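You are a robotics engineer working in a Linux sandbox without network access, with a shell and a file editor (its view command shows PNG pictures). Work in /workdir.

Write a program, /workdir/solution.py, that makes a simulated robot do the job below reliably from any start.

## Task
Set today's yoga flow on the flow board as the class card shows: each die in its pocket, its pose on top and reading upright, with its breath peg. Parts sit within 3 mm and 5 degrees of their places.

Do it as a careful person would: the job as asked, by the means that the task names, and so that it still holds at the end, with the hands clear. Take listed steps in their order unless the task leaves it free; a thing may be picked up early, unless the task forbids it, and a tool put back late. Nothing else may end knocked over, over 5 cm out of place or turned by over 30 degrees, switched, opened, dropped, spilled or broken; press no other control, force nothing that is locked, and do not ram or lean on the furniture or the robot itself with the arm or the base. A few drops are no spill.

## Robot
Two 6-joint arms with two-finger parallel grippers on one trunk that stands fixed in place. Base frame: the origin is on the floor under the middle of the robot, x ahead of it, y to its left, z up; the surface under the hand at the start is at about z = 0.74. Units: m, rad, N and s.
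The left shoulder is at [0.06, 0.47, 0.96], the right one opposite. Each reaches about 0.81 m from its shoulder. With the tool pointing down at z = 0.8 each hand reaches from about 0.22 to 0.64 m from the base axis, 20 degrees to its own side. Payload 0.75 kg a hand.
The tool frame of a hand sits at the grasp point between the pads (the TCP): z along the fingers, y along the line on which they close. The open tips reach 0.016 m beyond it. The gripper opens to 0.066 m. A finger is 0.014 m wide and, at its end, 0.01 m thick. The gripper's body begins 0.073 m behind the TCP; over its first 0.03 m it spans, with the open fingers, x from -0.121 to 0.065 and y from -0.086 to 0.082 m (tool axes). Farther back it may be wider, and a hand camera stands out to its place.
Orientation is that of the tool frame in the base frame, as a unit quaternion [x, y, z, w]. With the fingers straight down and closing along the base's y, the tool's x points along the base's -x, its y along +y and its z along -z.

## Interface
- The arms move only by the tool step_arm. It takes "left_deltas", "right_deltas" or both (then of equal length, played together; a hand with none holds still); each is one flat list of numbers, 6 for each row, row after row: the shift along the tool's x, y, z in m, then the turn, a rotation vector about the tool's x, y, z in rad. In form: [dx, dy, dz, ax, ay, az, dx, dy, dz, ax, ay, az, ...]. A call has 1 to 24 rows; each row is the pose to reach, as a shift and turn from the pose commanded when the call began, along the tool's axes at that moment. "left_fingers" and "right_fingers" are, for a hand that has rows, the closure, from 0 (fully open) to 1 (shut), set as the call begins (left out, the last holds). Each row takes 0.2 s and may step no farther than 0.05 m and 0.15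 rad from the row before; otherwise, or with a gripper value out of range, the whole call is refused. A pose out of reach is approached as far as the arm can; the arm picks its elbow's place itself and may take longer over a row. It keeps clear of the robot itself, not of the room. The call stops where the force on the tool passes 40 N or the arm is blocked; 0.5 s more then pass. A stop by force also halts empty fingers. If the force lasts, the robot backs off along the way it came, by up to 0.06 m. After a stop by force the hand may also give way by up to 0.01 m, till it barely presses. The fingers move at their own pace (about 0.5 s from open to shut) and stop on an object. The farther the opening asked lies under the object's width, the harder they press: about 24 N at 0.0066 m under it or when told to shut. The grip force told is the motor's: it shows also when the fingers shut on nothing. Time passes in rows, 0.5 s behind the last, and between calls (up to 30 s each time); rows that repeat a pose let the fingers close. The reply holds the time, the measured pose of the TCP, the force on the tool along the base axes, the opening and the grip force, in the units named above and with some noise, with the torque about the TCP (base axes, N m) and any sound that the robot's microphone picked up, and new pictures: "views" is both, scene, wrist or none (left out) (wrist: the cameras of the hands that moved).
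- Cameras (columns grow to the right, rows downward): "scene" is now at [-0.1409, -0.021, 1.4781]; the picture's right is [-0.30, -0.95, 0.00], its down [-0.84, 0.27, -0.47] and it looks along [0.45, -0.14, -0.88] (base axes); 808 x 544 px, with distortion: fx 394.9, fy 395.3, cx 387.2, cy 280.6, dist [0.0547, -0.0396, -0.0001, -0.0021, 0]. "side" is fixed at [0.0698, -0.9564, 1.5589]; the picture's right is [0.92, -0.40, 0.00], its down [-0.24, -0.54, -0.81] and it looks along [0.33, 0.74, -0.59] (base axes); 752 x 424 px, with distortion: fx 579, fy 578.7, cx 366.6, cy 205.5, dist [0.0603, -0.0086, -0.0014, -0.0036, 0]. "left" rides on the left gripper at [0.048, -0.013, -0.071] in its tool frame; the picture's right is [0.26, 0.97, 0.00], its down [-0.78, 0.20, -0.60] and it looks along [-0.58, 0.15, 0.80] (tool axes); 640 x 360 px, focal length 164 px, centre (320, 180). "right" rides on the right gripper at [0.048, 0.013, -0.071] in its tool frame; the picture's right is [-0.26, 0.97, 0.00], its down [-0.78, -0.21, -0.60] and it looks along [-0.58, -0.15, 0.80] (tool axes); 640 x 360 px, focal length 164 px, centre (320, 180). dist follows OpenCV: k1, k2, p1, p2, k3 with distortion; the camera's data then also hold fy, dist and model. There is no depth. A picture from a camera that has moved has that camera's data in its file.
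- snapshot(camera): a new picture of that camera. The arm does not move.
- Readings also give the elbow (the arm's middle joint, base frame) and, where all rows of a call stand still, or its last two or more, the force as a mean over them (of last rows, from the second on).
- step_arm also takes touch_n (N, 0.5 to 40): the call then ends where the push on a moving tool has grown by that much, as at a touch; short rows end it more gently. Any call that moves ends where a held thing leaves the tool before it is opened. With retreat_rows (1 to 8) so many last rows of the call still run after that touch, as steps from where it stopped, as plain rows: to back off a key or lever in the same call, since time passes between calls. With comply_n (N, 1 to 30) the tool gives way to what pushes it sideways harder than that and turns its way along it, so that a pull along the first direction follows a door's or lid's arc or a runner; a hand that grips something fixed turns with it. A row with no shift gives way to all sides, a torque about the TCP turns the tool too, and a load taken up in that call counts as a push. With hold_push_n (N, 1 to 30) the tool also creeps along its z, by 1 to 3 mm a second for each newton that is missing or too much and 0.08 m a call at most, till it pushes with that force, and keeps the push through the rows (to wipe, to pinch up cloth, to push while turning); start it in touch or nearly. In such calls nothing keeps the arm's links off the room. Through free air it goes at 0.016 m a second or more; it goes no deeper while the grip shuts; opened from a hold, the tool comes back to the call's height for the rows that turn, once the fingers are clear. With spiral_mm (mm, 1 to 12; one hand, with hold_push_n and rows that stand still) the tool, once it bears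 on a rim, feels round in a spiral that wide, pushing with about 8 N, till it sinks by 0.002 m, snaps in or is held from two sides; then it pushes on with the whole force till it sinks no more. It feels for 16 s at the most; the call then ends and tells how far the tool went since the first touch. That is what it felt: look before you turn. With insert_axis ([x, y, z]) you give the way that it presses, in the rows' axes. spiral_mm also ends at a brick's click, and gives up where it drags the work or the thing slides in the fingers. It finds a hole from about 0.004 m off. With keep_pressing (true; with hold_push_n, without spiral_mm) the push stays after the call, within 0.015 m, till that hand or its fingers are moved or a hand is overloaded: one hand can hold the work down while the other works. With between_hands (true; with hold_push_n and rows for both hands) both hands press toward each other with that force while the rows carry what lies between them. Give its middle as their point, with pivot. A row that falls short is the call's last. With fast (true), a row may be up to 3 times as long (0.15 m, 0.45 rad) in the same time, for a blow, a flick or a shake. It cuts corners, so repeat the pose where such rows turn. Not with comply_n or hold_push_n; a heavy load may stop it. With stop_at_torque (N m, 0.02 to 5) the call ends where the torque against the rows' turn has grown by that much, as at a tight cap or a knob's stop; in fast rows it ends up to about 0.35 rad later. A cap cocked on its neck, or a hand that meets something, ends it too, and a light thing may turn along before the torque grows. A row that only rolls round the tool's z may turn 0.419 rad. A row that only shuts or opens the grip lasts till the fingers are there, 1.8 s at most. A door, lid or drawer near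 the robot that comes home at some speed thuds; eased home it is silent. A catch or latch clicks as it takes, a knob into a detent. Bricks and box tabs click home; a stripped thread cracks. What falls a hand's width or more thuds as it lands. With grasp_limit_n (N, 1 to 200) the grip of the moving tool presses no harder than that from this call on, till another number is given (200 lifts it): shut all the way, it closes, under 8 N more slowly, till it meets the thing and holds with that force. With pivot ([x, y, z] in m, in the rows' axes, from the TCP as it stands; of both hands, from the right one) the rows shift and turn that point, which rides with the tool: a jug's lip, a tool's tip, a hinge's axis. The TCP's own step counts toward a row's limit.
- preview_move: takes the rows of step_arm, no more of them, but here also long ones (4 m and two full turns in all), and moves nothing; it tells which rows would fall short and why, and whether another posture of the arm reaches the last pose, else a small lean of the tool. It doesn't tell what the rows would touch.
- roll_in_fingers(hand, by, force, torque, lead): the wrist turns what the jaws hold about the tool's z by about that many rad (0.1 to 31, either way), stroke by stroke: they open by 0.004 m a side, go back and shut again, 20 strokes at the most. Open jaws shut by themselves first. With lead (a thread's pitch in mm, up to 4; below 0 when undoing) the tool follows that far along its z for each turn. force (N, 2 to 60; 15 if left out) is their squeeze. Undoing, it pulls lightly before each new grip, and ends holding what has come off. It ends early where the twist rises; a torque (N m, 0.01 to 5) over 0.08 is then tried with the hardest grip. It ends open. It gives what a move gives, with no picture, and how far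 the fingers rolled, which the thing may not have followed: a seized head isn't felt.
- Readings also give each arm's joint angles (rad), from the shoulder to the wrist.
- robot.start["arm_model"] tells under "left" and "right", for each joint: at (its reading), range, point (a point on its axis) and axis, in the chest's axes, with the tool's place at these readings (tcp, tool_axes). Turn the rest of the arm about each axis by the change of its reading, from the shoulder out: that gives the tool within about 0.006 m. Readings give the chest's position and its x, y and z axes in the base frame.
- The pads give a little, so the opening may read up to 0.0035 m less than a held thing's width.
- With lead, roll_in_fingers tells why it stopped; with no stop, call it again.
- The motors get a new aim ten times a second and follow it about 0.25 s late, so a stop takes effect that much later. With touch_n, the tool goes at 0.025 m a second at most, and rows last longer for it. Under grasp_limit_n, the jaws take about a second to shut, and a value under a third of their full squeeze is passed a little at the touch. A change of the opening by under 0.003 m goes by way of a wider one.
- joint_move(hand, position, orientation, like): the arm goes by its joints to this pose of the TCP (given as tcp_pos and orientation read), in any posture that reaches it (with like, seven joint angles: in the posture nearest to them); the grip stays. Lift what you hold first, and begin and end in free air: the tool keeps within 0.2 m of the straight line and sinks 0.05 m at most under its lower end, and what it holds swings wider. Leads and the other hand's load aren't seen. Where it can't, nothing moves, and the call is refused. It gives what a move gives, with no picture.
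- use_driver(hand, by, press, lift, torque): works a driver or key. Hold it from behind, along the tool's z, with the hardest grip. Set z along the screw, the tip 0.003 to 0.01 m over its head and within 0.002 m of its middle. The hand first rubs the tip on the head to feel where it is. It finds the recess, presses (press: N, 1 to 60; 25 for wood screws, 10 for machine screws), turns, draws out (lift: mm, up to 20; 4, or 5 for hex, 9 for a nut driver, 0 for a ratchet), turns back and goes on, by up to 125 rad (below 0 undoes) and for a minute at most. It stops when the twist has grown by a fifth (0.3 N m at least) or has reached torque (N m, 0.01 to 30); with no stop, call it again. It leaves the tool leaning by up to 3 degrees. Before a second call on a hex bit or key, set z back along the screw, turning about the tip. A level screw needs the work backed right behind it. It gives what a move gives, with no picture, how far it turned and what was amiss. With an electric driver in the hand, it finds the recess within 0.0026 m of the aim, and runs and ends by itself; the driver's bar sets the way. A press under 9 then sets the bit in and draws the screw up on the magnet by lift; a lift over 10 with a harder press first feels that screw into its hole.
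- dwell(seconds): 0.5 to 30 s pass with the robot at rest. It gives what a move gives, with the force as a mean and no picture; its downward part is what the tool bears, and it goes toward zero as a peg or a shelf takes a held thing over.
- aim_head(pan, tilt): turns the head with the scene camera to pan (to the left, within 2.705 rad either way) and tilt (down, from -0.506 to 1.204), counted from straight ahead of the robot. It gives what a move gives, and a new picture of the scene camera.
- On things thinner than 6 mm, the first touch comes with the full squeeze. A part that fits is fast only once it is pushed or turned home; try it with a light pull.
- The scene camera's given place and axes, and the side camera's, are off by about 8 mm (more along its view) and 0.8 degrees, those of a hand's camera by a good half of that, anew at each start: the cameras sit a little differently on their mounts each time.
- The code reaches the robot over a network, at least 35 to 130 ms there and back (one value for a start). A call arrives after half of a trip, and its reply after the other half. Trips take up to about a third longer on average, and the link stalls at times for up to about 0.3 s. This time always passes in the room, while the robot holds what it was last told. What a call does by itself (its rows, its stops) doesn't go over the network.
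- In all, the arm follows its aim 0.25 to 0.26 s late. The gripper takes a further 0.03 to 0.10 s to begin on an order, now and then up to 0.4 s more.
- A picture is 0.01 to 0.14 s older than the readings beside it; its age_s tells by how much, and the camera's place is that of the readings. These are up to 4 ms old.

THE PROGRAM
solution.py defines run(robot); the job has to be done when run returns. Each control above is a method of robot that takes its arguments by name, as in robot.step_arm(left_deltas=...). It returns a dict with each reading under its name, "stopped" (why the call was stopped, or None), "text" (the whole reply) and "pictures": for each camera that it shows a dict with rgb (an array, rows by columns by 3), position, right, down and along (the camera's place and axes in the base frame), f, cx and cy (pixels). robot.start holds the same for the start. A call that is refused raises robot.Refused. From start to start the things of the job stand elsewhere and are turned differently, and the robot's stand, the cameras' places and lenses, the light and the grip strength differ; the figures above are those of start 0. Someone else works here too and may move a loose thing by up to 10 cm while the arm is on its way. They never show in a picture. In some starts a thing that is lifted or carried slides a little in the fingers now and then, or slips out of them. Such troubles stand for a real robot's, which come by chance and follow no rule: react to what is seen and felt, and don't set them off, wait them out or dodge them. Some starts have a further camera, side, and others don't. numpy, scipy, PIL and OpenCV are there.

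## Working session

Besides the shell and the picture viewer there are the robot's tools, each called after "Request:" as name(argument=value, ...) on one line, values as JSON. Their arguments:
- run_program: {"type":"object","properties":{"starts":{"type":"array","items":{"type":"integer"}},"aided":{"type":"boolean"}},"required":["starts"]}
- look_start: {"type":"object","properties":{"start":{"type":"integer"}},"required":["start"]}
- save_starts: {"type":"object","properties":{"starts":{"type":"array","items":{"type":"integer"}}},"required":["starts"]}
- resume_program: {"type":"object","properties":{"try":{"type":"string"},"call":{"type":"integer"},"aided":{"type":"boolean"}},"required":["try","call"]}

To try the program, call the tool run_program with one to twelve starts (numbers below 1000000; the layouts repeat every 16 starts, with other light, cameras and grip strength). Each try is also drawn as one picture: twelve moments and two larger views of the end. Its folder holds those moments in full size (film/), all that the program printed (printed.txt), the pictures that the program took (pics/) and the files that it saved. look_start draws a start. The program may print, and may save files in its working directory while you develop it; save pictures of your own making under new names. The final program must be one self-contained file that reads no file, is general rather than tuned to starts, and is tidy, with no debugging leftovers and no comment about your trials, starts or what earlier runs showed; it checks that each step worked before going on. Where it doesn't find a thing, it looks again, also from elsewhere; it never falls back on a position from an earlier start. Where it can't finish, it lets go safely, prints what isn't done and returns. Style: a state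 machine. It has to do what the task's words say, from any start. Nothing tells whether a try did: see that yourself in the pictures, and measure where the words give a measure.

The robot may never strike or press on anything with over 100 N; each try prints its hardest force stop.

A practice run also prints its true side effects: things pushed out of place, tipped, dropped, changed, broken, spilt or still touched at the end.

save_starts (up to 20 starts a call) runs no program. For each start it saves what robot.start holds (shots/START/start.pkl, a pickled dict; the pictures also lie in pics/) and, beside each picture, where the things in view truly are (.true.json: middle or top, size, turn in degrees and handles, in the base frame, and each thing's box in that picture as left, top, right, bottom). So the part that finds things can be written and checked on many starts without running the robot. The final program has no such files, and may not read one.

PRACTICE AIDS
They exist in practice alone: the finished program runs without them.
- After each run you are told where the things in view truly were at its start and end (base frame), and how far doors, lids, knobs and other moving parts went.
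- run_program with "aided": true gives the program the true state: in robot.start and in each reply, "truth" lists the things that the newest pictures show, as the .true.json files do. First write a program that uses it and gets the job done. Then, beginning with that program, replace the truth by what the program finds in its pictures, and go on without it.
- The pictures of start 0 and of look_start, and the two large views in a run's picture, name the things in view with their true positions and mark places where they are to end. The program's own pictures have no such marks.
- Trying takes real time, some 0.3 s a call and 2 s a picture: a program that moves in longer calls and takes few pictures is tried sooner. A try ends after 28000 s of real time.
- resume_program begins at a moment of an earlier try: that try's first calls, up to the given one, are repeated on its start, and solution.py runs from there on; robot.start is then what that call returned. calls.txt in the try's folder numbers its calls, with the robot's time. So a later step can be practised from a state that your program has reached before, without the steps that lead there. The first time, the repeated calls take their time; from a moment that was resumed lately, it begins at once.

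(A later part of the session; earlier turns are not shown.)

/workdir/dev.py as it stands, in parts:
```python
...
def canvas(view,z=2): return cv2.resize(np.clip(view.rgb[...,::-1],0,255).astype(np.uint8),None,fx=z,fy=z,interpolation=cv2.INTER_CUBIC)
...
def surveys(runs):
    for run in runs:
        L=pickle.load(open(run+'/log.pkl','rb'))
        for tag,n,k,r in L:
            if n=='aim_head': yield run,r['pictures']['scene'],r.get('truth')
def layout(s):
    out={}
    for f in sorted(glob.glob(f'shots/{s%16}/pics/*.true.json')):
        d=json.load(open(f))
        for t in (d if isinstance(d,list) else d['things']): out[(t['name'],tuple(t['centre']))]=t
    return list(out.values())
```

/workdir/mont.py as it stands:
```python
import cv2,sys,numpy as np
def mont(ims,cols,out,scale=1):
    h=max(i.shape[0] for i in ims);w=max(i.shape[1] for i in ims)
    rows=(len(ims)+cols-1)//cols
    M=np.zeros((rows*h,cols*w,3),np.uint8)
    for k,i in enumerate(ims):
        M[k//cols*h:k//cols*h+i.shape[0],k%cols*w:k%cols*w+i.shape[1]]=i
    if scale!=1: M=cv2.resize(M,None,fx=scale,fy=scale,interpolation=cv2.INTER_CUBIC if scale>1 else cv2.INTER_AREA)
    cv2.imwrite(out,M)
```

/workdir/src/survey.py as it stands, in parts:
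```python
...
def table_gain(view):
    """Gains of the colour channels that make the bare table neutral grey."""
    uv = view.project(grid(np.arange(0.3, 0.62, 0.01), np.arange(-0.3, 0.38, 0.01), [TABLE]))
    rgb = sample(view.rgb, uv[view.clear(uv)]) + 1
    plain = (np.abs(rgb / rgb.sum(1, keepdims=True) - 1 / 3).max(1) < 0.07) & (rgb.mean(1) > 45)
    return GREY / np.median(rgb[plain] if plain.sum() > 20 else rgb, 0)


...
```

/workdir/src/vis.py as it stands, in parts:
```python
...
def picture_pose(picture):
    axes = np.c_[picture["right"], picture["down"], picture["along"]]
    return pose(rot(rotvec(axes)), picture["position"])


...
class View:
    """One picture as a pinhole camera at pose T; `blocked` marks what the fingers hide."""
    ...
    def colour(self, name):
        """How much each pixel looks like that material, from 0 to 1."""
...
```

```bash
cd /workdir && cat src/plan.py; cat exp/lab.py; cat t30.py; head -c 1500 src/ink.py
```

```text
# ---------------------------------------------------------------- room for the hand

def box_points(low, high, spacing):
    """Points on the faces of a box."""
    points = grid(*[np.linspace(a, b, int(np.ceil((b - a) / spacing)) + 1) for a, b in zip(low, high)])
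    return points[(np.isclose(points, low) | np.isclose(points, high)).any(1)]


def filled(corners, spacing):
    """Points that fill the convex body with these corners."""
    t = np.linspace(0, 1, 16)[:, None, None, None]
    points = np.r_[corners, (t * corners + (1 - t) * corners[:, None]).reshape(-1, 3)]
    return points[np.unique(np.round(points / spacing), axis=0, return_index=True)[1]]


@functools.lru_cache(None)
def gripper_points(hand, opening):
    """Points on the gripper, in the tool frame."""
    y = SIDE[hand] * 0.013
    boxes = HAND_BOXES + [((0.036, y - 0.015, -0.092), (0.066, y + 0.015, -0.064))]
    return np.concatenate([box_points(np.subtract(low, 0.004), np.add(high, 0.004), 0.013) for low, high in boxes] + [
        filled(finger_points(piece, opening, side), spacing) for side in (-1, 1)
        for piece, spacing in zip(FINGER_PIECES, (0.005, 0.012, 0.012))])


class Terrain:
    """Height maps of what stands round about, grown by each of the margins. Loose parts also grow upward."""
    CELL, ORIGIN, SHAPE = 0.002, np.array([-0.1, -0.95]), (550, 950)

    def __init__(self, fixed, loose):
        self.maps = []
        for margin in RISK_BY_MARGIN:
            heights = np.full(self.SHAPE, TABLE, np.float32)
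            bodies = [(corners[:, 2].max(), corners) for corners in fixed]
            bodies += [(corners[:, 2].max() + margin, corners) for corners in loose]
            for top, corners in sorted(bodies, key=lambda body: body[0]):
                outline = ((corners[:, None, :2] + margin * RING[::2, :2] - self.ORIGIN) / self.CELL).reshape(-1, 2)
                cv2.fillConvexPoly(heights, cv2.convexHull(np.round(outline[:, ::-1] * 4).astype(np.int32)), float(top), shift=2)
            self.maps.append(heights)

    def headroom(self, points):
        """Least height of the points over each map."""
        i, j = np.clip(((points[:, :2] - self.ORIGIN) / self.CELL + 0.5).astype(int), 0, np.subtract(self.SHAPE, 1)).T
        return [(points[:, 2] - heights[i, j]).min() for heights in self.maps]

    def risk(self, points):
        return next((risk for risk, room in zip(RISK_BY_MARGIN.values(), self.headroom(points)) if room > -0.001), np.inf)


def strain(hand, q):
    """How awkward a posture is; without limit where the joints end or the hand's camera block would meet the forearm."""
    if q is None or (q > Q_HIGH - 0.08).any() or (q < Q_LOW + 0.08).any() or q[2] < 0.38 or q[4] < 0.25 or abs(q[3]) > 2.0:
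        return np.inf
    if q[4] > 1.3:
        forearm = (rz(-SIDE[hand] * q[5]) @ ry(-q[4]))[:, 2]
        if np.linalg.norm(np.cross(CAMERA_BLOCK + HAND * UP, forearm), axis=1)[CAMERA_BLOCK @ forearm < 0].min(initial=1) < 0.048:
            return np.inf
    return 0.05 * q[3] ** 2 + 0.01 * q[5] ** 2 + 0.4 * ramp(q[2], 0.8, 0.38) ** 2 + 0.2 * ramp(q[4], 0.6, 0.25)


def pose_cost(arm, G, opening, terrain):
    """The cost of bringing the tool straight down to G."""
    cost = strain(arm.hand, arm.joints(G))
    if cost < np.inf:
        cost = max(cost, strain(arm.hand, arm.joints(moved(G, HOVER * UP))))
    return cost + terrain.risk(apply(G, gripper_points(arm.hand, opening))) if cost < np.inf else cost


def joint_path(hand, stops):
    """Joint angles in even steps through the stops, each step short enough for one row."""
    path = [stops[0]]
    for a, b in zip(stops, stops[1:]):
        poses = [fk(hand, q) for q in np.linspace(a, b, 9)]
        distance, angle = 8 * np.max([gap(A, B) for A, B in zip(poses, poses[1:])], 0)
        path.extend(np.linspace(a, b, int(np.ceil(max(distance / 0.028, angle / 0.105))) + 1)[1:])
    return path


def raised(arm, T, height):
    """Joint angles for the tool lifted to at least that height, and drawn toward the shoulder if it must be."""
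    T = moved(T, max(0.0, height - T[2, 3]) * UP)
    inward = unit((SHOULDER[arm.hand] - T[:3, 3]) * [1, 1, 0])
    postures = (arm.joints(moved(T, k * 0.015 * inward)) for k in range(12))
    return next((q for q in postures if q is not None and q[2] > 0.33), None)


def route(arm, G, terrain, points):
    """The lowest way to G along which these points of the tool stay well above everything, or None."""
    def headroom(q):
        return terrain.headroom(apply(arm.placed(q), points))[0]

    goal = arm.joints(G)
    wanted = min(0.02, headroom(arm.q) - 0.003, headroom(goal) - 0.003)
    for height in (0.0, 0.84, 0.87, 0.9, 0.94, 1.0, 1.06):
        stops = [arm.q, raised(arm, arm.T, height), raised(arm, G, height), goal]
        if all(q is not None for q in stops):
            path = joint_path(arm.hand, stops)
            if all(headroom(q) >= wanted and headroom((q + before) / 2) >= wanted and q[4] > 0.1
                   for before, q in zip(path, path[1:])):
                return path[1:]
    return None


# ---------------------------------------------------------------- series of grasps

class Kind:
    """What all dice or all pegs share. A hold is the attitude of a held part as seen from the hand's heading."""

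    def __init__(self, corners, sink, holds, spins, tilt_costs):
        self.corners, self.sink, self.spins = corners, sink, spins
        self.holds, self.widths, self.slacks, self.grip_costs, self.rest_costs = (np.array(column) for column in zip(*holds))
        self.tilts, self.tilt_costs = np.radians(list(tilt_costs)), np.array(list(tilt_costs.values()))
        marks = np.eye(3) if len(spins) == 1 else UP
        attitudes = np.round([rz(yaw) @ hold @ marks for yaw in YAWS for hold in self.holds], 2).reshape(len(YAWS) * len(holds), -1)
        self.rests = np.unique(attitudes + 0.0, axis=0, return_inverse=True)[1].reshape(len(YAWS), -1)
        self.swings = [(h, t) + landing for h, hold in enumerate(self.holds) for t, tilt in enumerate(self.tilts)
                       for landing in self.landings(ry(tilt - np.pi) @ hold)]

    def opening(self, h):
        return min(self.widths[h] + 0.012, FULL_OPENING)

    def landings(self, R):
        """Holds and tilts in which a part with attitude R in the tool can be let go, and by what angle it then settles."""
        for t, tilt in enumerate(self.tilts):
            cosines = ((self.holds * (ry(np.pi - tilt) @ R)).sum((1, 2)) - 1) / 2
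            h = int(cosines.argmax())
            angle = np.arccos(min(cosines[h], 1))
            if angle < self.slacks[h]:
                yield h, t, angle

    def grasps(self, W):
        """Holds, tilts and tool poses with which a part at pose W can be gripped."""
        frames = [(h, W[:3, :3] @ spin @ hold.T) for spin in self.spins for h, hold in enumerate(self.holds)]
        upmost = max(frame[2, 2] for _, frame in frames)
        return [(h, t, pose(frame @ ry(np.pi - tilt), W[:3, 3]) @ pose(p=-GRIP))
                for h, frame in frames if frame[2, 2] > upmost - 0.01 for t, tilt in enumerate(self.tilts)]

    def resting(self, R, place):
        """The pose with attitude R in which the part touches the table at this place."""
        return pose(R, (place[0], place[1], TABLE - (self.corners @ R[2]).min()))


YAWS = np.arange(24) * np.pi / 12
DIE = Kind(DIE_CORNERS, POCKET_DEPTH,
           [(turn, 0.04, 0.55, 0.0, 0.0) for turn in TURNS] + [(rz(np.pi / 4) @ turn, 0.055, 0.2, 1.5, 0.0) for turn in TURNS],
           [np.eye(3)], {-30: 0.1, -15: 0.05, 0: 0.02, 15: 0.0, 30: 0.0, 45: 0.05, 55: 0.15})
PEG = Kind(np.r_[HEAD_CORNERS, STEM_CORNERS], -STEM_END - HEAD_HALF,
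           [(ry(k * np.pi / 2), 2 * HEAD_RADIUS, 0.16, 0.0, cost) for k, cost in enumerate((1.0, 0.0, 0.5, 0.0))],
           [rz(yaw) for yaw in YAWS], {-40: 0.3, -30: 0.2, 0: 0.15, 15: 0.05, 30: 0.0, 50: 0.2, 60: 0.3})


def settling_cost(angle):
    return 2.0 * angle ** 2


class Planner:
    """The cheapest series of grasps that brings a part to its goal, by way of free spots on the table where need be."""

    def __init__(self, arms, terrain, kind, goal, spots, shunned):
        self.arms, self.terrain, self.kind, self.goal, self.spots, self.shunned = arms, terrain, kind, goal, spots, shunned
        finish = np.full((len(arms), len(kind.holds), len(kind.tilts)), np.inf)
        for h, t, G in kind.grasps(goal):
            finish[:, h, t] = np.minimum(finish[:, h, t], [self.cost(arm, G, h) + kind.tilt_costs[t] for arm in arms])
        self.direct = self.by_swinging(finish, 0.01)
        self.held, self.parked = self.direct, None

    def cost(self, arm, G, h):
        cost = pose_cost(arm, G, self.kind.opening(h), self.terrain)
        for hand, failed in self.shunned if cost < np.inf else []:
            distance, angle = gap(G, failed)
            cost += 0.7 * (hand == arm.hand and distance < 0.02 and angle < 0.4)
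        return cost

    def by_swinging(self, ends, slack):
        """The cost to go of each hold and tilt, given that of letting go in each."""
        held = np.full_like(ends, np.inf)
        for h, t, h2, t2, angle in self.kind.swings:
            if angle < slack:
                held[:, h, t] = np.minimum(held[:, h, t], ends[:, h2, t2] + settling_cost(angle))
        return held

    def add_spots(self):
        """Lets the plan set the part down and take it anew. The axes are arm, spot, yaw, hold and tilt."""
        kind = self.kind
        if self.parked is not None or not len(self.spots):
            return
        reach = np.array([[[[self.cost(arm, tool(kind.resting(kind.holds[1], spot)[:3, 3], yaw, tilt) @ pose(p=-GRIP), 0)
                             for tilt in kind.tilts] for yaw in YAWS] for spot in self.spots] for arm in self.arms])
        reach = (reach + kind.tilt_costs)[:, :, :, None]
        for _ in range(3):
            taken = (reach + (self.held + kind.grip_costs[:, None])[:, None, None]).min((0, 4))
            best = np.stack([taken[:, kind.rests == k].min(1) for k in range(kind.rests.max() + 1)], 1)
            self.parked = reach + (best[:, kind.rests] + REGRASP_COST + kind.rest_costs)[None, ..., None]
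            self.held = np.minimum(self.direct, self.by_swinging(self.parked.min((1, 2)), np.inf))

    def pick(self, W):
        """The cost of the whole plan, and the arm, the tool pose and the hold of its first grasp."""
        def cheapest():
            options = [(self.held[a, h, t] + self.cost(arm, G, h) + self.kind.grip_costs[h] + self.kind.tilt_costs[t], arm, G, h)
                       for h, t, G in self.kind.grasps(W) for a, arm in enumerate(self.arms) if self.held[a, h, t] < np.inf]
            return min(options, key=lambda option: option[0], default=(np.inf, None, None, None))

        if cheapest()[0] > REGRASP_COST + 0.3:
            self.add_spots()
        return cheapest()

    def put(self, arm, H, h):
        """Where to bring the part that the arm holds at H: its pose there (None if nowhere), and whether that is its goal."""
        kind = self.kind
        options = [(self.cost(arm, W @ inv(H), h), W, True) for W in (self.goal @ pose(spin) for spin in kind.spins)]
        if min(cost for cost, _, _ in options) > REGRASP_COST + 0.3:
            self.add_spots()
        for h2, t, angle in kind.landings(H[:3, :3]) if self.parked is not None else []:
            R = kind.holds[h2] if angle < 0.2 else ry(np.pi - kind.tilts[t]) @ H[:3, :3]
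            costs = np.minimum(self.parked[self.arms.index(arm), :, :, h2, t], 50) + settling_cost(angle)
            for index in np.argsort(costs, None)[:40 if costs.min() < 50 else None]:
                s, k = np.unravel_index(index, costs.shape)
                W = kind.resting(rz(YAWS[k]) @ R, self.spots[s])
                options.append((costs[s, k] + 0.5 * self.cost(arm, W @ inv(H), h), W, False))
        cost, W, final = min(options, key=lambda option: option[0])
        return W if cost < np.inf else None, final


import pickle, time
np.set_printoptions(precision=1,suppress=True,linewidth=200,sign=' ')
LOG=[]; D=np.radians
class Spy:
    def __init__(s,r): s.r=r; s.start=r.start; s.Refused=r.Refused; s.tag=''; s.truth={}; s.t=0; s.keep(r.start)
    def keep(s,r):
        s.t=r.get('t',s.t)
        if r.get('truth'): s.things=r['truth']
    def __getattr__(s,n):
        def f(**k):
            r=getattr(s.r,n)(**k); s.keep(r); LOG.append((s.tag,n,k,dict(r))); return r
        return f
def thing(robot,name,near=None):
    c=[t for t in robot.things if t['name'].startswith(name)]
    if near is not None: c.sort(key=lambda t:np.linalg.norm(np.array(t['centre'][:2])-near[:2]))
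    return c[0]
def show(robot,name,near=None):
    robot.snapshot(camera='scene')
    try: t=thing(robot,name,near); print('   truth',name,t['centre'],t['yaw'],t['tilt'],t['foot_top_z'])
    except IndexError: print('   truth',name,'not seen')
def shaken(view,T,pivot,mask,span):
    eye=inv(T)[:3,3]; X,al,out=rounded_outline(BOARD_CREASES,BOARD_ROUND,eye); uv,n,ok=image_normals(view,T,X,al,out)
    W=cv2.GaussianBlur(view.colour('wood'),(0,0),2); best=[]
    C=pose(p=pivot)
    for w in grid(*[np.linspace(-span,span,7)]*3):
        Tk=C@pose(rot(w))@inv(C)@T; u=view.pixels(apply(Tk,X[ok])); c=view.clear(u,mask)
        best.append((((sample(W,u-5*n[ok])-sample(W,u+5*n[ok]))*c).sum(),Tk))
    best.sort(key=lambda b:-b[0]); return [b[1] for b in best[:5]]
def prepare(robot,h):
    a=Arm(robot,h); v=View(robot.start['pictures'][h],None); a.mount,sup=fit_mount(v,h,.066)
    px=v.rgb[:150].reshape(-1,3); ch=px/px.sum(1,keepdims=True); g=px[(np.abs(ch-1/3).max(1)<.07)&(px.mean(1)>50)]; a.gain=GREY/np.median(g,0)
    return a
def boardlook(a,B,wide=False,learn=True):
    v=a.look(); T0=inv(v.T)@B; pv=inv(a.mount)[:3,3]; m=board_matches(v,v.blocked)
    f=max((fit_pose(v,T,m,(10,7,5,3,2,2),belief(.008,.08),pv,T0) for T in (shaken(v,T0,pv,v.blocked,.11) if wide else [T0])),key=lambda f:f.count)
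    e=untwist(inv(a.T)@B@inv(f.T)@inv(a.mount)); LOG.append((a.robot.tag,'state',dict(T=a.T,mount=a.mount,gain=a.gain,B=B,fit=f.T,width=a.width,hand=a.hand),None))
    print('   board',e[:3]*1e3,np.degrees(e[3:]),'%.2f %d'%(f.support,f.count))
    if learn and f.support>.6: a.learn(B,f,pv)
    return B@inv(f.T)@inv(a.mount)
def plainlook(a):
    v=a.look(); LOG.append((a.robot.tag,'state',dict(T=a.T,mount=a.mount,gain=a.gain,width=a.width,hand=a.hand),None)); return v
def okq(q): return q is not None and (q<Q_HIGH-.06).all() and (q>Q_LOW+.06).all() and q[2]>.35 and q[4]>.25
def park(a): a.swing(tool([0.28,-SIDE[a.hand]*0.45,1.05]))
def calibrate(a,B,n=5):
    rng=np.random.default_rng(1); k=0
    while k<n:
        p=apply(B,np.array([rng.uniform(-.15,.15),rng.uniform(-.12,-.02),rng.uniform(.09,.15)]))
        T=tool(p,heading(p-SHOULDER[a.hand])*.5+rng.uniform(-.9,.9),D(rng.uniform(-10,40)))
        if not okq(a.joints(T)): continue
        a.swing(T); boardlook(a,B,k<2); k+=1
def report(a,G,tag):
    T=a.T; print(tag,'t',a.reply['t'],(T[:3,3]-G[:3,3])*1e3,np.degrees(rotvec(T[:3,:3]@G[:3,:3].T)),'F',a.reply[a.hand+'_force'],'w',a.width,a.reply[a.hand+'_gripper_force'],a.stopped)
def boardpose(robot):
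    b=thing(robot,'flow board'); return pose(rz(D(b['yaw'])),b['centre'][:2]+[.766])
def run(robot):
    robot=Spy(robot)
    try: main(robot)
    finally: pickle.dump(LOG,open('log.pkl','wb'))
inarea=lambda p:((p[...,:2]>WORK_AREA[0])&(p[...,:2]<WORK_AREA[1])).all(-1)
def fmt(T): return '%s %s'%(T[:3,3]*1e3,np.degrees(rotvec(T[:3,:3])))
def flat(W):
    R=W[:3,:3]; k=np.abs(R[2]).argmax(); n=R[:,k]*np.sign(R[2,k]); return pose(rot(np.cross(n,UP))@R,W[:3,3])
def lookdie(a,col,z=None):
    v=plainlook(a); s,W=find_die(v,col,[(TABLE,inarea)]); 
    print('   die %.2f'%s,W[:3,3]*1e3,'tilt',np.degrees(np.arccos(np.abs(W[2,:3]).max())).round(1)); return flat(W)
def heldfit(a,v,col,H):
    """H: die in tool frame"""
    T=inv(a.mount)@H
    f=fit_pose(v,T,die_matches(v,col,v.blocked),(10,7,5,3,2,2),belief(.004,.06),T[:3,3])
    return a.mount@f.T,f
def relook(a,col,H,B,tag=''):
    v=a.look(); H,f=heldfit(a,v,col,H); mask=v.draw(v.blocked.copy(),apply(f.T,DIE_CORNERS*1.05))
    T0=inv(v.T)@B; pv=inv(a.mount)[:3,3]
    g=fit_pose(v,T0,board_matches(v,mask),(10,7,5,3,2,2),belief(.004,.03),pv)
    LOG.append((a.robot.tag,'state',dict(T=a.T,mount=a.mount,gain=a.gain,B=B,fit=g.T,H=H,width=a.width,hand=a.hand),None))
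    return H,inv(g.T)@f.T,f,g
def grasp_die(a,col,W,yaw,tilt,up=.009,opening=.066):
    """grasp with tool heading nearest to yaw"""
    def G(W):
        ax=[k for k in range(3) if abs(W[2,k])<.5][0]; y=heading(W[:3,ax])+DIAG[0]; y=yaw+wrap(y-yaw,np.pi/2)
        return tool(W[:3,3]+up*UP,y,tilt)
    g=G(W); a.swing(moved(g,[0,0,.12])); a.glide(moved(g,[0,0,.055]),opening=opening); W=lookdie(a,col); g=G(W)
    a.glide(moved(g,[0,0,.035]),g,step=.012); v=plainlook(a); H,f=heldfit(a,v,col,inv(a.T)@W); print('   open  ',fmt(H@inv(inv(g)@W)),'%.2f %d'%(f.support,f.count))
    a.fingers(0,5); v=plainlook(a); H1,f=heldfit(a,v,col,H); print('   closed',fmt(pose(H1[:3,:3]@H[:3,:3].T,H1[:3,3])),'%.2f %d'%(f.support,f.count),a.width)
    a.glide(moved(g,[0,0,.07])); v=plainlook(a); H2,f=heldfit(a,v,col,H1); print('   lifted',fmt(pose(H2[:3,:3]@H[:3,:3].T,H2[:3,3])),'%.2f %d'%(f.support,f.count),a.width)
    return H2
DIAG=[0]
def truthpose(t): return pose(rz(D(t['yaw'])),t['centre'])
from dev import *
inarea=lambda p:((p[...,:2]>WORK_AREA[0])&(p[...,:2]<WORK_AREA[1])).all(-1)
LV=[(TABLE,inarea)]; ims=[]
for run,p,truth in surveys(sorted(glob.glob('runs/008_*'))):
    t0=time.time(); v=View(p,picture_pose(p)); v=View(p,picture_pose(p),table_gain(v))
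    fits=find_board(v,.012); W=v.T@fits[0].T; B=levelled(W); B[2,3]=BOARD_TOP; B[:3,3]=v.on_plane(v.project(W[:3,3]),BOARD_TOP); v.T=B@inv(fits[0].T)
    tb=[t for t in truth if 'board' in t['name']][0]; Bt=pose(rz(np.radians(tb['yaw'])),tb['centre'][:2]+[BOARD_TOP]); C=Bt@inv(B)
    print(run[-2:],[(f.count,round(f.support,2)) for f in fits],'board off',(B[:3,3]-Bt[:3,3])*1e3,np.degrees(rotvec(C[:3,:3])),'lean',np.degrees(rotvec(W[:3,:3]@B[:3,:3].T)),(W[2,3]-BOARD_TOP)*1e3)
    card,flow=read_card(v); print('  card',None if card is None else (card[:3,3]*1e3,' '.join('%s%d%s'%(c[:2],f,b[0]) for c,f,b in flow)))
    known=[apply(B,corners_of(BOARD_HALF))]; out='  '
    for c in DICE:
        s,W=find_die(v,c,LV); t=[t for t in truth if t['name'].startswith(c+' pose')][0]
        if W is None: out+=c+' NONE '; continue
        known.append(apply(W,DIE_CORNERS)); out+='%s %.2f %s %d; '%(c[:2],s,((C@W)[:2,3]-t['centre'][:2])*1e3,np.degrees(wrap(heading((C@levelled(W))[:3,np.abs(W[2,:3]).argmin()])-np.radians(t['yaw']),np.pi/2)))
    print(out); out='  '
    for c in BREATHS:
        for s,W in find_pegs(v,c,LV,2):
            known.append(apply(W,HEAD_CORNERS))
            e=min(((C@W)[:2,3]-t['centre'][:2] for t in truth if t['name'].startswith(c+' breath')),key=np.linalg.norm); out+='%s %.2f %s %d; '%(c[0],s,e*1e3,np.degrees(np.arccos(W[2,2])))
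    print(out)
    h,others=find_woodwork(v,known); t=[t for t in layout(int(run[-2:])) if 'holder' in t['name']][0]
    print('  holder',None if h is None else (((C@h)[:2,3]-t['centre'][:2])*1e3,np.degrees(wrap(heading((C@h)[:3,0])-np.radians(t['yaw']),np.pi)).round(1)),[(o.min(0)[:2]*1e3,o.max(0)[:2]*1e3) for o in others],'%.1fs'%(time.time()-t0))

# The printed poses as a font: twelve upright faces of 48 by 48 cells, each cell 0 (bare) to 3 (ink).
POSES = "COW CAT DOG PLANK COBRA CHILD TREE STAFF STAR BOAT WHEEL CHAIR".split()
FONT = np.frombuffer(zlib.decompress(base64.b64decode("""
eNrtXYu24yAIzJD//+dtIyAaVOi293X0nG1721ExiToO6B7HTr83Aetv7I9EWH3T/Hie7c/3b/pf7c+4vjjH+OevjwxQW84A/nyYfKWCXuOfOZ5J/5riFVYy
rvAEUzAhgH8Y/sxCpRm0wOO6jiXJDVjh+yp/M55m95fS+Pvzf047AJyvJj0MkS76DcNEbCwpj9hRH7byh98IXH0KVy8nkj5Zrg+ccYkU9Xy7PpZ/V4+44bVE
QXB2KrnhFI9ievmRM0jCaCQ0eGCJb8pnY0DeGHrBuAHXFeGmY4LnK1i7OxfiPqFmTNA7d6DeMi/D7dNOO8nDlEBTN9Gv4DI/hnKYCTiSAcwhaDq1d3OwmoWA
7QTTDqybihhbkrZScHZsjDf5MS0+y9+wnJL/Y77e+O/FO2Rnzn+89QX+8jBIpDOpUpthi3nMQbkVFxOYDVuMuXp46biF/o/KL7eGiQCPDJjcXqpjBz1XLlfu
MR4Vjwt/IlQ+6kJsjgc38VoVUTEICzp/rYzKc/p45ZfJPCTkEMLWaTrgYlOfnd4zVBBlniRkCJN0MMSNSfArS8hi+ML2KFqByBxRAsckJlhBlVhiGYwZCDTZ
Wh2oIEn4en1oxSh7nr2oALenZprBIbRTvMf6Jxn8BwAjPPxHflTBUGobSDpjQwddedzD/+Yc0sgI1GtBI/GWIDIvoao8g7WIzO6XIHtWNce9X4+HAUwJWCll
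MuYbBOEvJKYwBxo0gBy8yrPw8cWetnwWqPy1VzG6fqKJACRqtjbaCFLD51+0qJNtmBBWeyexxaCddvr+ETcFz3FIda/l8Akaqd6yMC+kA8goe2SX2Qjio3wY
hj9Ijig+Uge68lY5cKsfSz1hQO0RxU9VzdHMT3vGyHZd8V7pn6pXXO6d/pKiiCAy8Reucr0Wtxn1D8pTKlH8VRszEHLXYTitH+3517NoNnKAf7SYxRiW2ouw
g8tWxx5WsCB+vicIxaR7e43hxd/FDFT+JHrLfdhpp//r9uklVXKUyIpKaRHq04QjYxC9UEEK/1IFGZ2OshkkgCml7KUzJHKYDMhkkACmSC+oOWgsKHgC5Tle
//pVhBksTNxW7KGVwK0MQ8ZQTngbtViVlrBU5Z72zTEJZKJyADRvjnTGZIZqKF4RRsq9vSl2DFf15Cz44h7CvVeDhRsRWtiPFMJXoODpdotVvFF7SDQaIhGm
XL5HonAx3QLrXT0eGi9EHERl74gz8TQRPzvttNNOi/kuMRHp
```

View /workdir/start0/pics/000_scene.png

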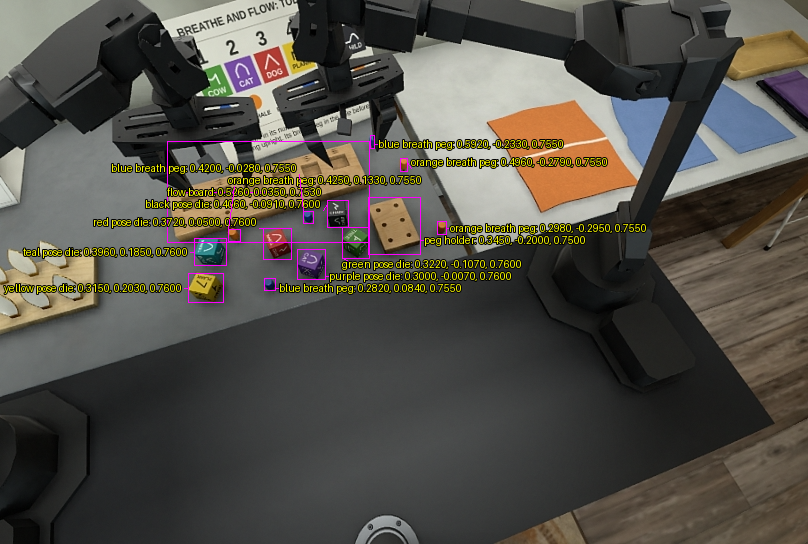

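```bash
cd /workdir && sed -i "s/sorted(glob.glob('runs\/008_\*'))/sorted(glob.glob(sys.argv[1]))/; s/int(run\[-2:\])/int(run.split('start')[1])/" t30.py && python3 t30.py 'runs/010_*'; python3 -c "
from dev import *
for t in layout(0): print(t)
"
```

```text
10 [(340, np.float64(0.92)), (80, np.float64(0.22))] board off [ 3.   6.2  0. ] [ 0.   0.  -1.1] lean [-0.3 -0.1 -0. ] -20.95306774373096
  card None
  gr 0.80 [-0.6  2.2] 0; pu 0.84 [-0.1  2.2] 0; re 0.74 [ 0.5  1. ] -2; ye 0.52 [ 2.7  2.2] 3; te 0.65 [ 0.9  2.6] -1; bl 0.56 [-0.4  1.5] 3; 
  b 0.78 [-1.2  2.7] 0; b 0.70 [-2.7  0.6] 0; b 0.45 [ 2.8  1.7] 0; o 0.43 [-2.3 -4.1] 89; o 0.41 [-0.8  1.2] 0; 
  holder (array([-0.3,  0.7]), np.float64(-1.0)) [(array([ 395.,  460.]), array([ 535.,  675.]))] 3.2s
11 [(340, np.float64(0.92)), (100, np.float64(0.27))] board off [-9.3  5.9  0. ] [ 0.  -0.  -0.7] lean [-0.2  0.3 -0. ] -9.036803323732133
  card (array([ 755.7,   96. ,  740. ]), 'gr0b pu0o re0o ye0b te0b bl0o')
  gr 0.90 [-0.1  0.6] -1; pu 0.77 [ 0.2  1.2] 0; re 0.88 [-0.1  0.9] 0; ye 0.72 [ 1.4  1.6] -1; te 0.79 [ 0.5  1.2] -1; bl 0.90 [-0.2  0.7] 0; 
  b 0.94 [-1.2  0.9] 0; b 0.91 [-1.5  1.1] 0; b 0.84 [-1.  0.] 0; o 0.71 [-0.8  1.1] 0; o 0.67 [-0.5  0.8] 0; o 0.63 [-0.6  0.6] 0; 
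  holder (array([ 0.5,  0.4]), np.float64(-0.3)) [(array([ 385.,  560.]), array([ 525.,  675.]))] 3.4s
12 [(323, np.float64(0.9)), (110, np.float64(0.31))] board off [ 15.2   5.    0. ] [ 0.   0.  -1.2] lean [-0.  -0.2 -0. ] 13.130665673622977
  card (array([ 777.2,   78.5,  740. ]), 'gr0b pu0o re0o ye0b te0b bl0o')
  gr 0.80 [-1.5  1.7] -1; pu 0.85 [ 1.7  2.7] 2; re 0.69 [ 0.5  2.5] 1; ye 0.48 [ 2.5  1.8] 0; te 0.68 [ 0.6  2.4] -1; bl 0.86 [-0.5  1.5] -5; 
  b 0.69 [-0.8  0.4] 0; b 0.69 [-1.4  1.5] 0; b 0.63 [-2.7  0.4] 0; o 0.56 [-0.6  2.4] 0; o 0.53 [-3.1  1. ] 0; o 0.53 [-3.1  0.7] 0; 
  holder (array([-0.7,  1.1]), np.float64(-0.4)) [(array([ 405.,  560.]), array([ 545.,  675.]))] 3.9s
13 [(346, np.float64(0.97)), (123, np.float64(0.33))] board off [ 19.9   0.2   0. ] [-0.  0. -0.] lean [ 0.2 -0.3 -0. ] 6.798329202284181
  card (array([ 774. ,  209.7,  740. ]), 'gr0b pu0o re0o ye0b te0b bl0o')
  gr 0.81 [-0.7  0.7] 1; pu 0.85 [-0.4 -0. ] -2; re 0.83 [-0.5 -0.3] -2; ye 0.52 [ 0.2  0.3] -1; te 0.67 [-1.1  0.3] 0; bl 0.79 [-1.7 -0.1] -2; 
  b 0.74 [-3.4 -0.7] 0; b 0.71 [-3.1  0.1] 0; b 0.60 [-1.1 -0.8] 0; o 0.51 [-3.2 -0. ] 0; 
  holder (array([-1.2, -0.2]), np.float64(-0.3)) [(array([ 420.,  560.]), array([ 560.,  675.]))] 4.3s
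15 [(326, np.float64(0.91)), (113, np.float64(0.32))] board off [ 10.4   3.7   0. ] [-0.   0.  -0.4] lean [ 0.  -0.2 -0. ] -3.7277019666901445
  card (array([ 713.8,  229.2,  740. ]), 'gr0b pu0o re0o ye0b te0b bl0o')
  gr 0.89 [-1.3 -0.2] -1; pu 0.72 [-0.6  1.2] 3; re 0.91 [-0.6  0.8] 0; ye 0.67 [-0.4  1.1] 4; te 0.71 [-0.9  0.9] 0; bl 0.91 [-1.2  0.2] 5; 
  b 0.82 [-1.7  0.1] 0; b 0.76 [-1.5 -0.3] 0; b 0.74 [-2.   0.2] 0; o 0.55 [-1.7 -0.6] 0; o 0.44 [-3.2  0.3] 0; o 0.43 [-3.  -0.1] 0; 
  holder (array([ 0.2, -0.5]), np.float64(-0.0)) [(array([ 400.,  560.]), array([ 545.,  675.]))] 3.6s
t2 [(308, np.float64(0.86)), (117, np.float64(0.32))] board off [ 12.7   2.8   0. ] [ 0.   0.  -0.5] lean [-0. -0.  0.] 11.649352377912091
  card (array([ 755.9,   71.2,  740. ]), 'gr0b pu0o re0o ye0b te0b bl0o')
  gr 0.87 [-0.7  0.8] 0; pu 0.91 [ 0.4  2.4] 1; re 0.91 [ 0.5  0.8] -2; ye 0.75 [ 1.   1.4] 0; te 0.82 [ 0.7  2.4] 0; bl 0.88 [-1.  1.] 0; 
  b 0.93 [-1.2  0.6] 0; b 0.92 [-0.   0.6] 0; b 0.86 [-2.5  0.2] 0; o 0.78 [-1.9  1.6] 0; o 0.77 [-2.   0.4] 0; o 0.69 [-0.2  1.7] 0; 
  holder (array([-0.4,  0.5]), np.float64(-0.7)) [(array([ 410.,  460.]), array([ 550.,  675.]))] 5.2s
t5 [(335, np.float64(0.91)), (221, np.float64(0.6))] board off [  1.3  17.    0. ] [-0.   0.  -0.4] lean [ 0.3 -0.1 -0. ] -6.3431642088443985
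  card (array([ 676.3,   71.2,  740. ]), 'gr0b pu0o re0o ye0b te0b bl0o')
  gr 0.89 [ 0.9 -1.6] 0; pu 0.89 [-0.6  0.7] 0; re 0.86 [-0.  -0.5] 0; ye 0.80 [-0.4 -0.2] 0; te 0.89 [-1.4 -1.3] 1; bl 0.91 [-0.8 -1.3] -3; 
  b 0.91 [-1.3 -1.8] 0; b 0.86 [-0.3 -1.9] 0; b 0.84 [-1.5 -1.5] 0; o 0.67 [-0.7 -2.4] 0; o 0.63 [ 0.6 -1.7] 0; o 0.63 [-0.7 -1.6] 0; 
  holder (array([ 1.2, -2. ]), np.float64(0.1)) [(array([ 340.,  425.]), array([ 485.,  660.]))] 3.6s
t8 [(331, np.float64(0.9)), (107, np.float64(0.29))] board off [ -6.3 -11.2   0. ] [ 0.  -0.  -0.2] lean [-0.4  0.3  0. ] -1.6099461128492587
  card (array([ 688. ,  127.5,  740. ]), 'gr0b pu0o re0o ye0b te0b bl0o')
  gr 0.83 [ 0.6 -0.7] 0; pu 0.83 [-0.9 -0. ] 0; re 0.88 [ 0.3  0.1] 0; ye 0.76 [-0.4 -0. ] 0; te 0.77 [-0.4  0.6] -1; bl 0.83 [-0.3 -1.1] -9; 
  b 0.85 [-0.6 -0.4] 0; b 0.85 [-1.1 -0.3] 0; b 0.75 [-0.1 -1.1] 0; o 0.69 [ 0.8 -1.8] 0; o 0.59 [ 0.7 -1. ] 0; o 0.57 [-0.9 -1.9] 0; 
  holder (array([ 1.3, -2.2]), np.float64(0.1)) [(array([ 335.,  495.]), array([ 480.,  675.]))] 3.5s
{'name': 'flow board', 'centre': [0.526, 0.035, 0.753], 'size': [0.43, 0.13, 0.026], 'yaw': -88.0, 'tilt': 0, 'foot_top_z': [0.74, 0.766], 'box': [312, 157, 445, 279]}
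{'name': 'green pose die', 'centre': [0.322, -0.107, 0.76], 'size': [0.04, 0.04, 0.04], 'yaw': -56.0, 'tilt': 90, 'foot_top_z': [0.74, 0.78], 'box': [295, 254, 323, 286]}
{'name': 'purple pose die', 'centre': [0.3, -0.007, 0.76], 'size': [0.04, 0.04, 0.04], 'yaw': 141.0, 'tilt': 0, 'foot_top_z': [0.74, 0.78], 'box': [272, 230, 297, 258]}
{'name': 'red pose die', 'centre': [0.372, 0.05, 0.76], 'size': [0.04, 0.04, 0.04], 'yaw': -172.0, 'tilt': 90, 'foot_top_z': [0.74, 0.78], 'box': [295, 207, 319, 235]}
{'name': 'yellow pose die', 'centre': [0.315, 0.203, 0.76], 'size': [0.04, 0.04, 0.04], 'yaw': 59.0, 'tilt': 0, 'foot_top_z': [0.74, 0.78], 'box': [252, 179, 274, 203]}
{'name': 'teal pose die', 'centre': [0.396, 0.185, 0.76], 'size': [0.04, 0.04, 0.04], 'yaw': -21.0, 'tilt': 90, 'foot_top_z': [0.74, 0.78], 'box': [289, 176, 308, 199]}
{'name': 'black pose die', 'centre': [0.406, -0.091, 0.76], 'size': [0.04, 0.04, 0.04], 'yaw': -14.0, 'tilt': 90, 'foot_top_z': [0.74, 0.78], 'box': [334, 240, 356, 269]}
{'name': 'blue breath peg', 'centre': [0.282, 0.084, 0.755], 'size': [0.018, 0.018, 0.031], 'yaw': 177.0, 'tilt': 0, 'foot_top_z': [0.74, 0.771], 'box': [260, 216, 268, 230]}
{'name': 'orange breath peg', 'centre': [0.496, -0.279, 0.755], 'size': [0.018, 0.018, 0.031], 'yaw': 26.0, 'tilt': 0, 'foot_top_z': [0.74, 0.771], 'box': [421, 294, 431, 309]}
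{'name': 'orange breath peg', 'centre': [0.425, 0.133, 0.755], 'size': [0.018, 0.018, 0.031], 'yaw': -14.0, 'tilt': 0, 'foot_top_z': [0.74, 0.771], 'box': [313, 191, 321, 203]}
{'name': 'blue breath peg', 'centre': [0.592, -0.233, 0.755], 'size': [0.018, 0.018, 0.031], 'yaw': 12.0, 'tilt': 0, 'foot_top_z': [0.74, 0.771], 'box': [452, 266, 462, 281]}
{'name': 'blue breath peg', 'centre': [0.42, -0.028, 0.755], 'size': [0.018, 0.018, 0.031], 'yaw': -143.0, 'tilt': 0, 'foot_top_z': [0.74, 0.771], 'box': [336, 230, 344, 242]}
{'name': 'orange breath peg', 'centre': [0.298, -0.295, 0.755], 'size': [0.018, 0.018, 0.031], 'yaw': 177.0, 'tilt': 0, 'foot_top_z': [0.74, 0.771], 'box': [326, 332, 337, 349]}
{'name': 'peg holder', 'centre': [0.345, -0.2, 0.75], 'size': [0.08, 0.124, 0.02], 'yaw': -90.0, 'tilt': 0, 'foot_top_z': [0.74, 0.76], 'box': [300, 275, 374, 327]}
```

```bash
cd /workdir && cat > t31.py <<'E'
from dev import *
ims=[]
for run,p,truth in surveys(['runs/010_start10','runs/010_start13']):
    v=View(p,picture_pose(p)); g=table_gain(v); print(g); v=View(p,picture_pose(p),g)
    ims.append(canvas(v,2)[0:700,300:1400])
    ims.append(cv2.resize((np.dstack([v.colour('blue'),v.colour('wood')*.5,v.colour('orange')])*255).astype(np.uint8),None,fx=2,fy=2)[0:700,300:1400])
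    for t in truth:
        if 'orange' in t['name']:
            b=t['box']; print(t['centre'], cv2.cvtColor(v.rgb[b[1]+2:b[3]-2,b[0]+2:b[2]-2].reshape(-1,1,3),cv2.COLOR_RGB2HSV).reshape(-1,3).mean(0)*[1,100,1])
mont(ims,2,'v/a.png',.85)
E
python3 t31.py
```

```text
[ 0.7  0.7  0.8]Traceback (most recent call last):
  File "/workdir/t31.py", line 9, in <module>
    b=t['box']; print(t['centre'], cv2.cvtColor(v.rgb[b[1]+2:b[3]-2,b[0]+2:b[2]-2].reshape(-1,1,3),cv2.COLOR_RGB2HSV).reshape(-1,3).mean(0)*[1,100,1])
      ~^^^^^^^
KeyError: 'box'
```

View /workdir/v/a.png

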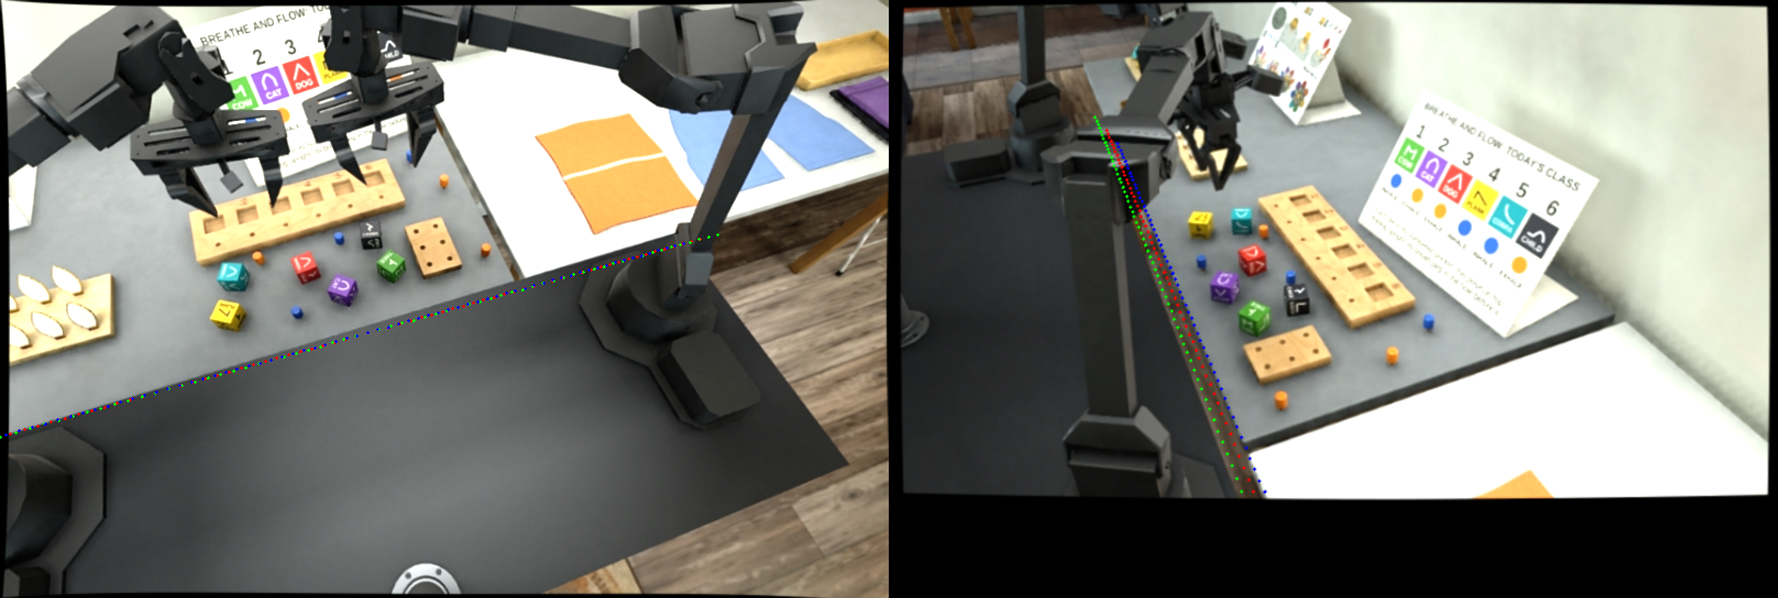

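```bash
cd /workdir && cat > t31.py <<'E'
from dev import *
ims=[]
for run,p,truth in surveys(['runs/010_start10','runs/010_start13']):
    v=View(p,picture_pose(p)); g=table_gain(v); print(g); v=View(p,picture_pose(p),g)
    ims.append(canvas(v,2)[0:700,300:1400])
    ims.append(cv2.resize((np.dstack([v.colour('blue'),v.colour('wood')*.5,v.colour('orange')])*255).astype(np.uint8),None,fx=2,fy=2)[0:700,300:1400])
mont(ims,2,'v/a.png',.85)
E
python3 t31.py
```

```text
[ 0.7  0.7  0.8]
[ 0.8  0.9  0.9]
```

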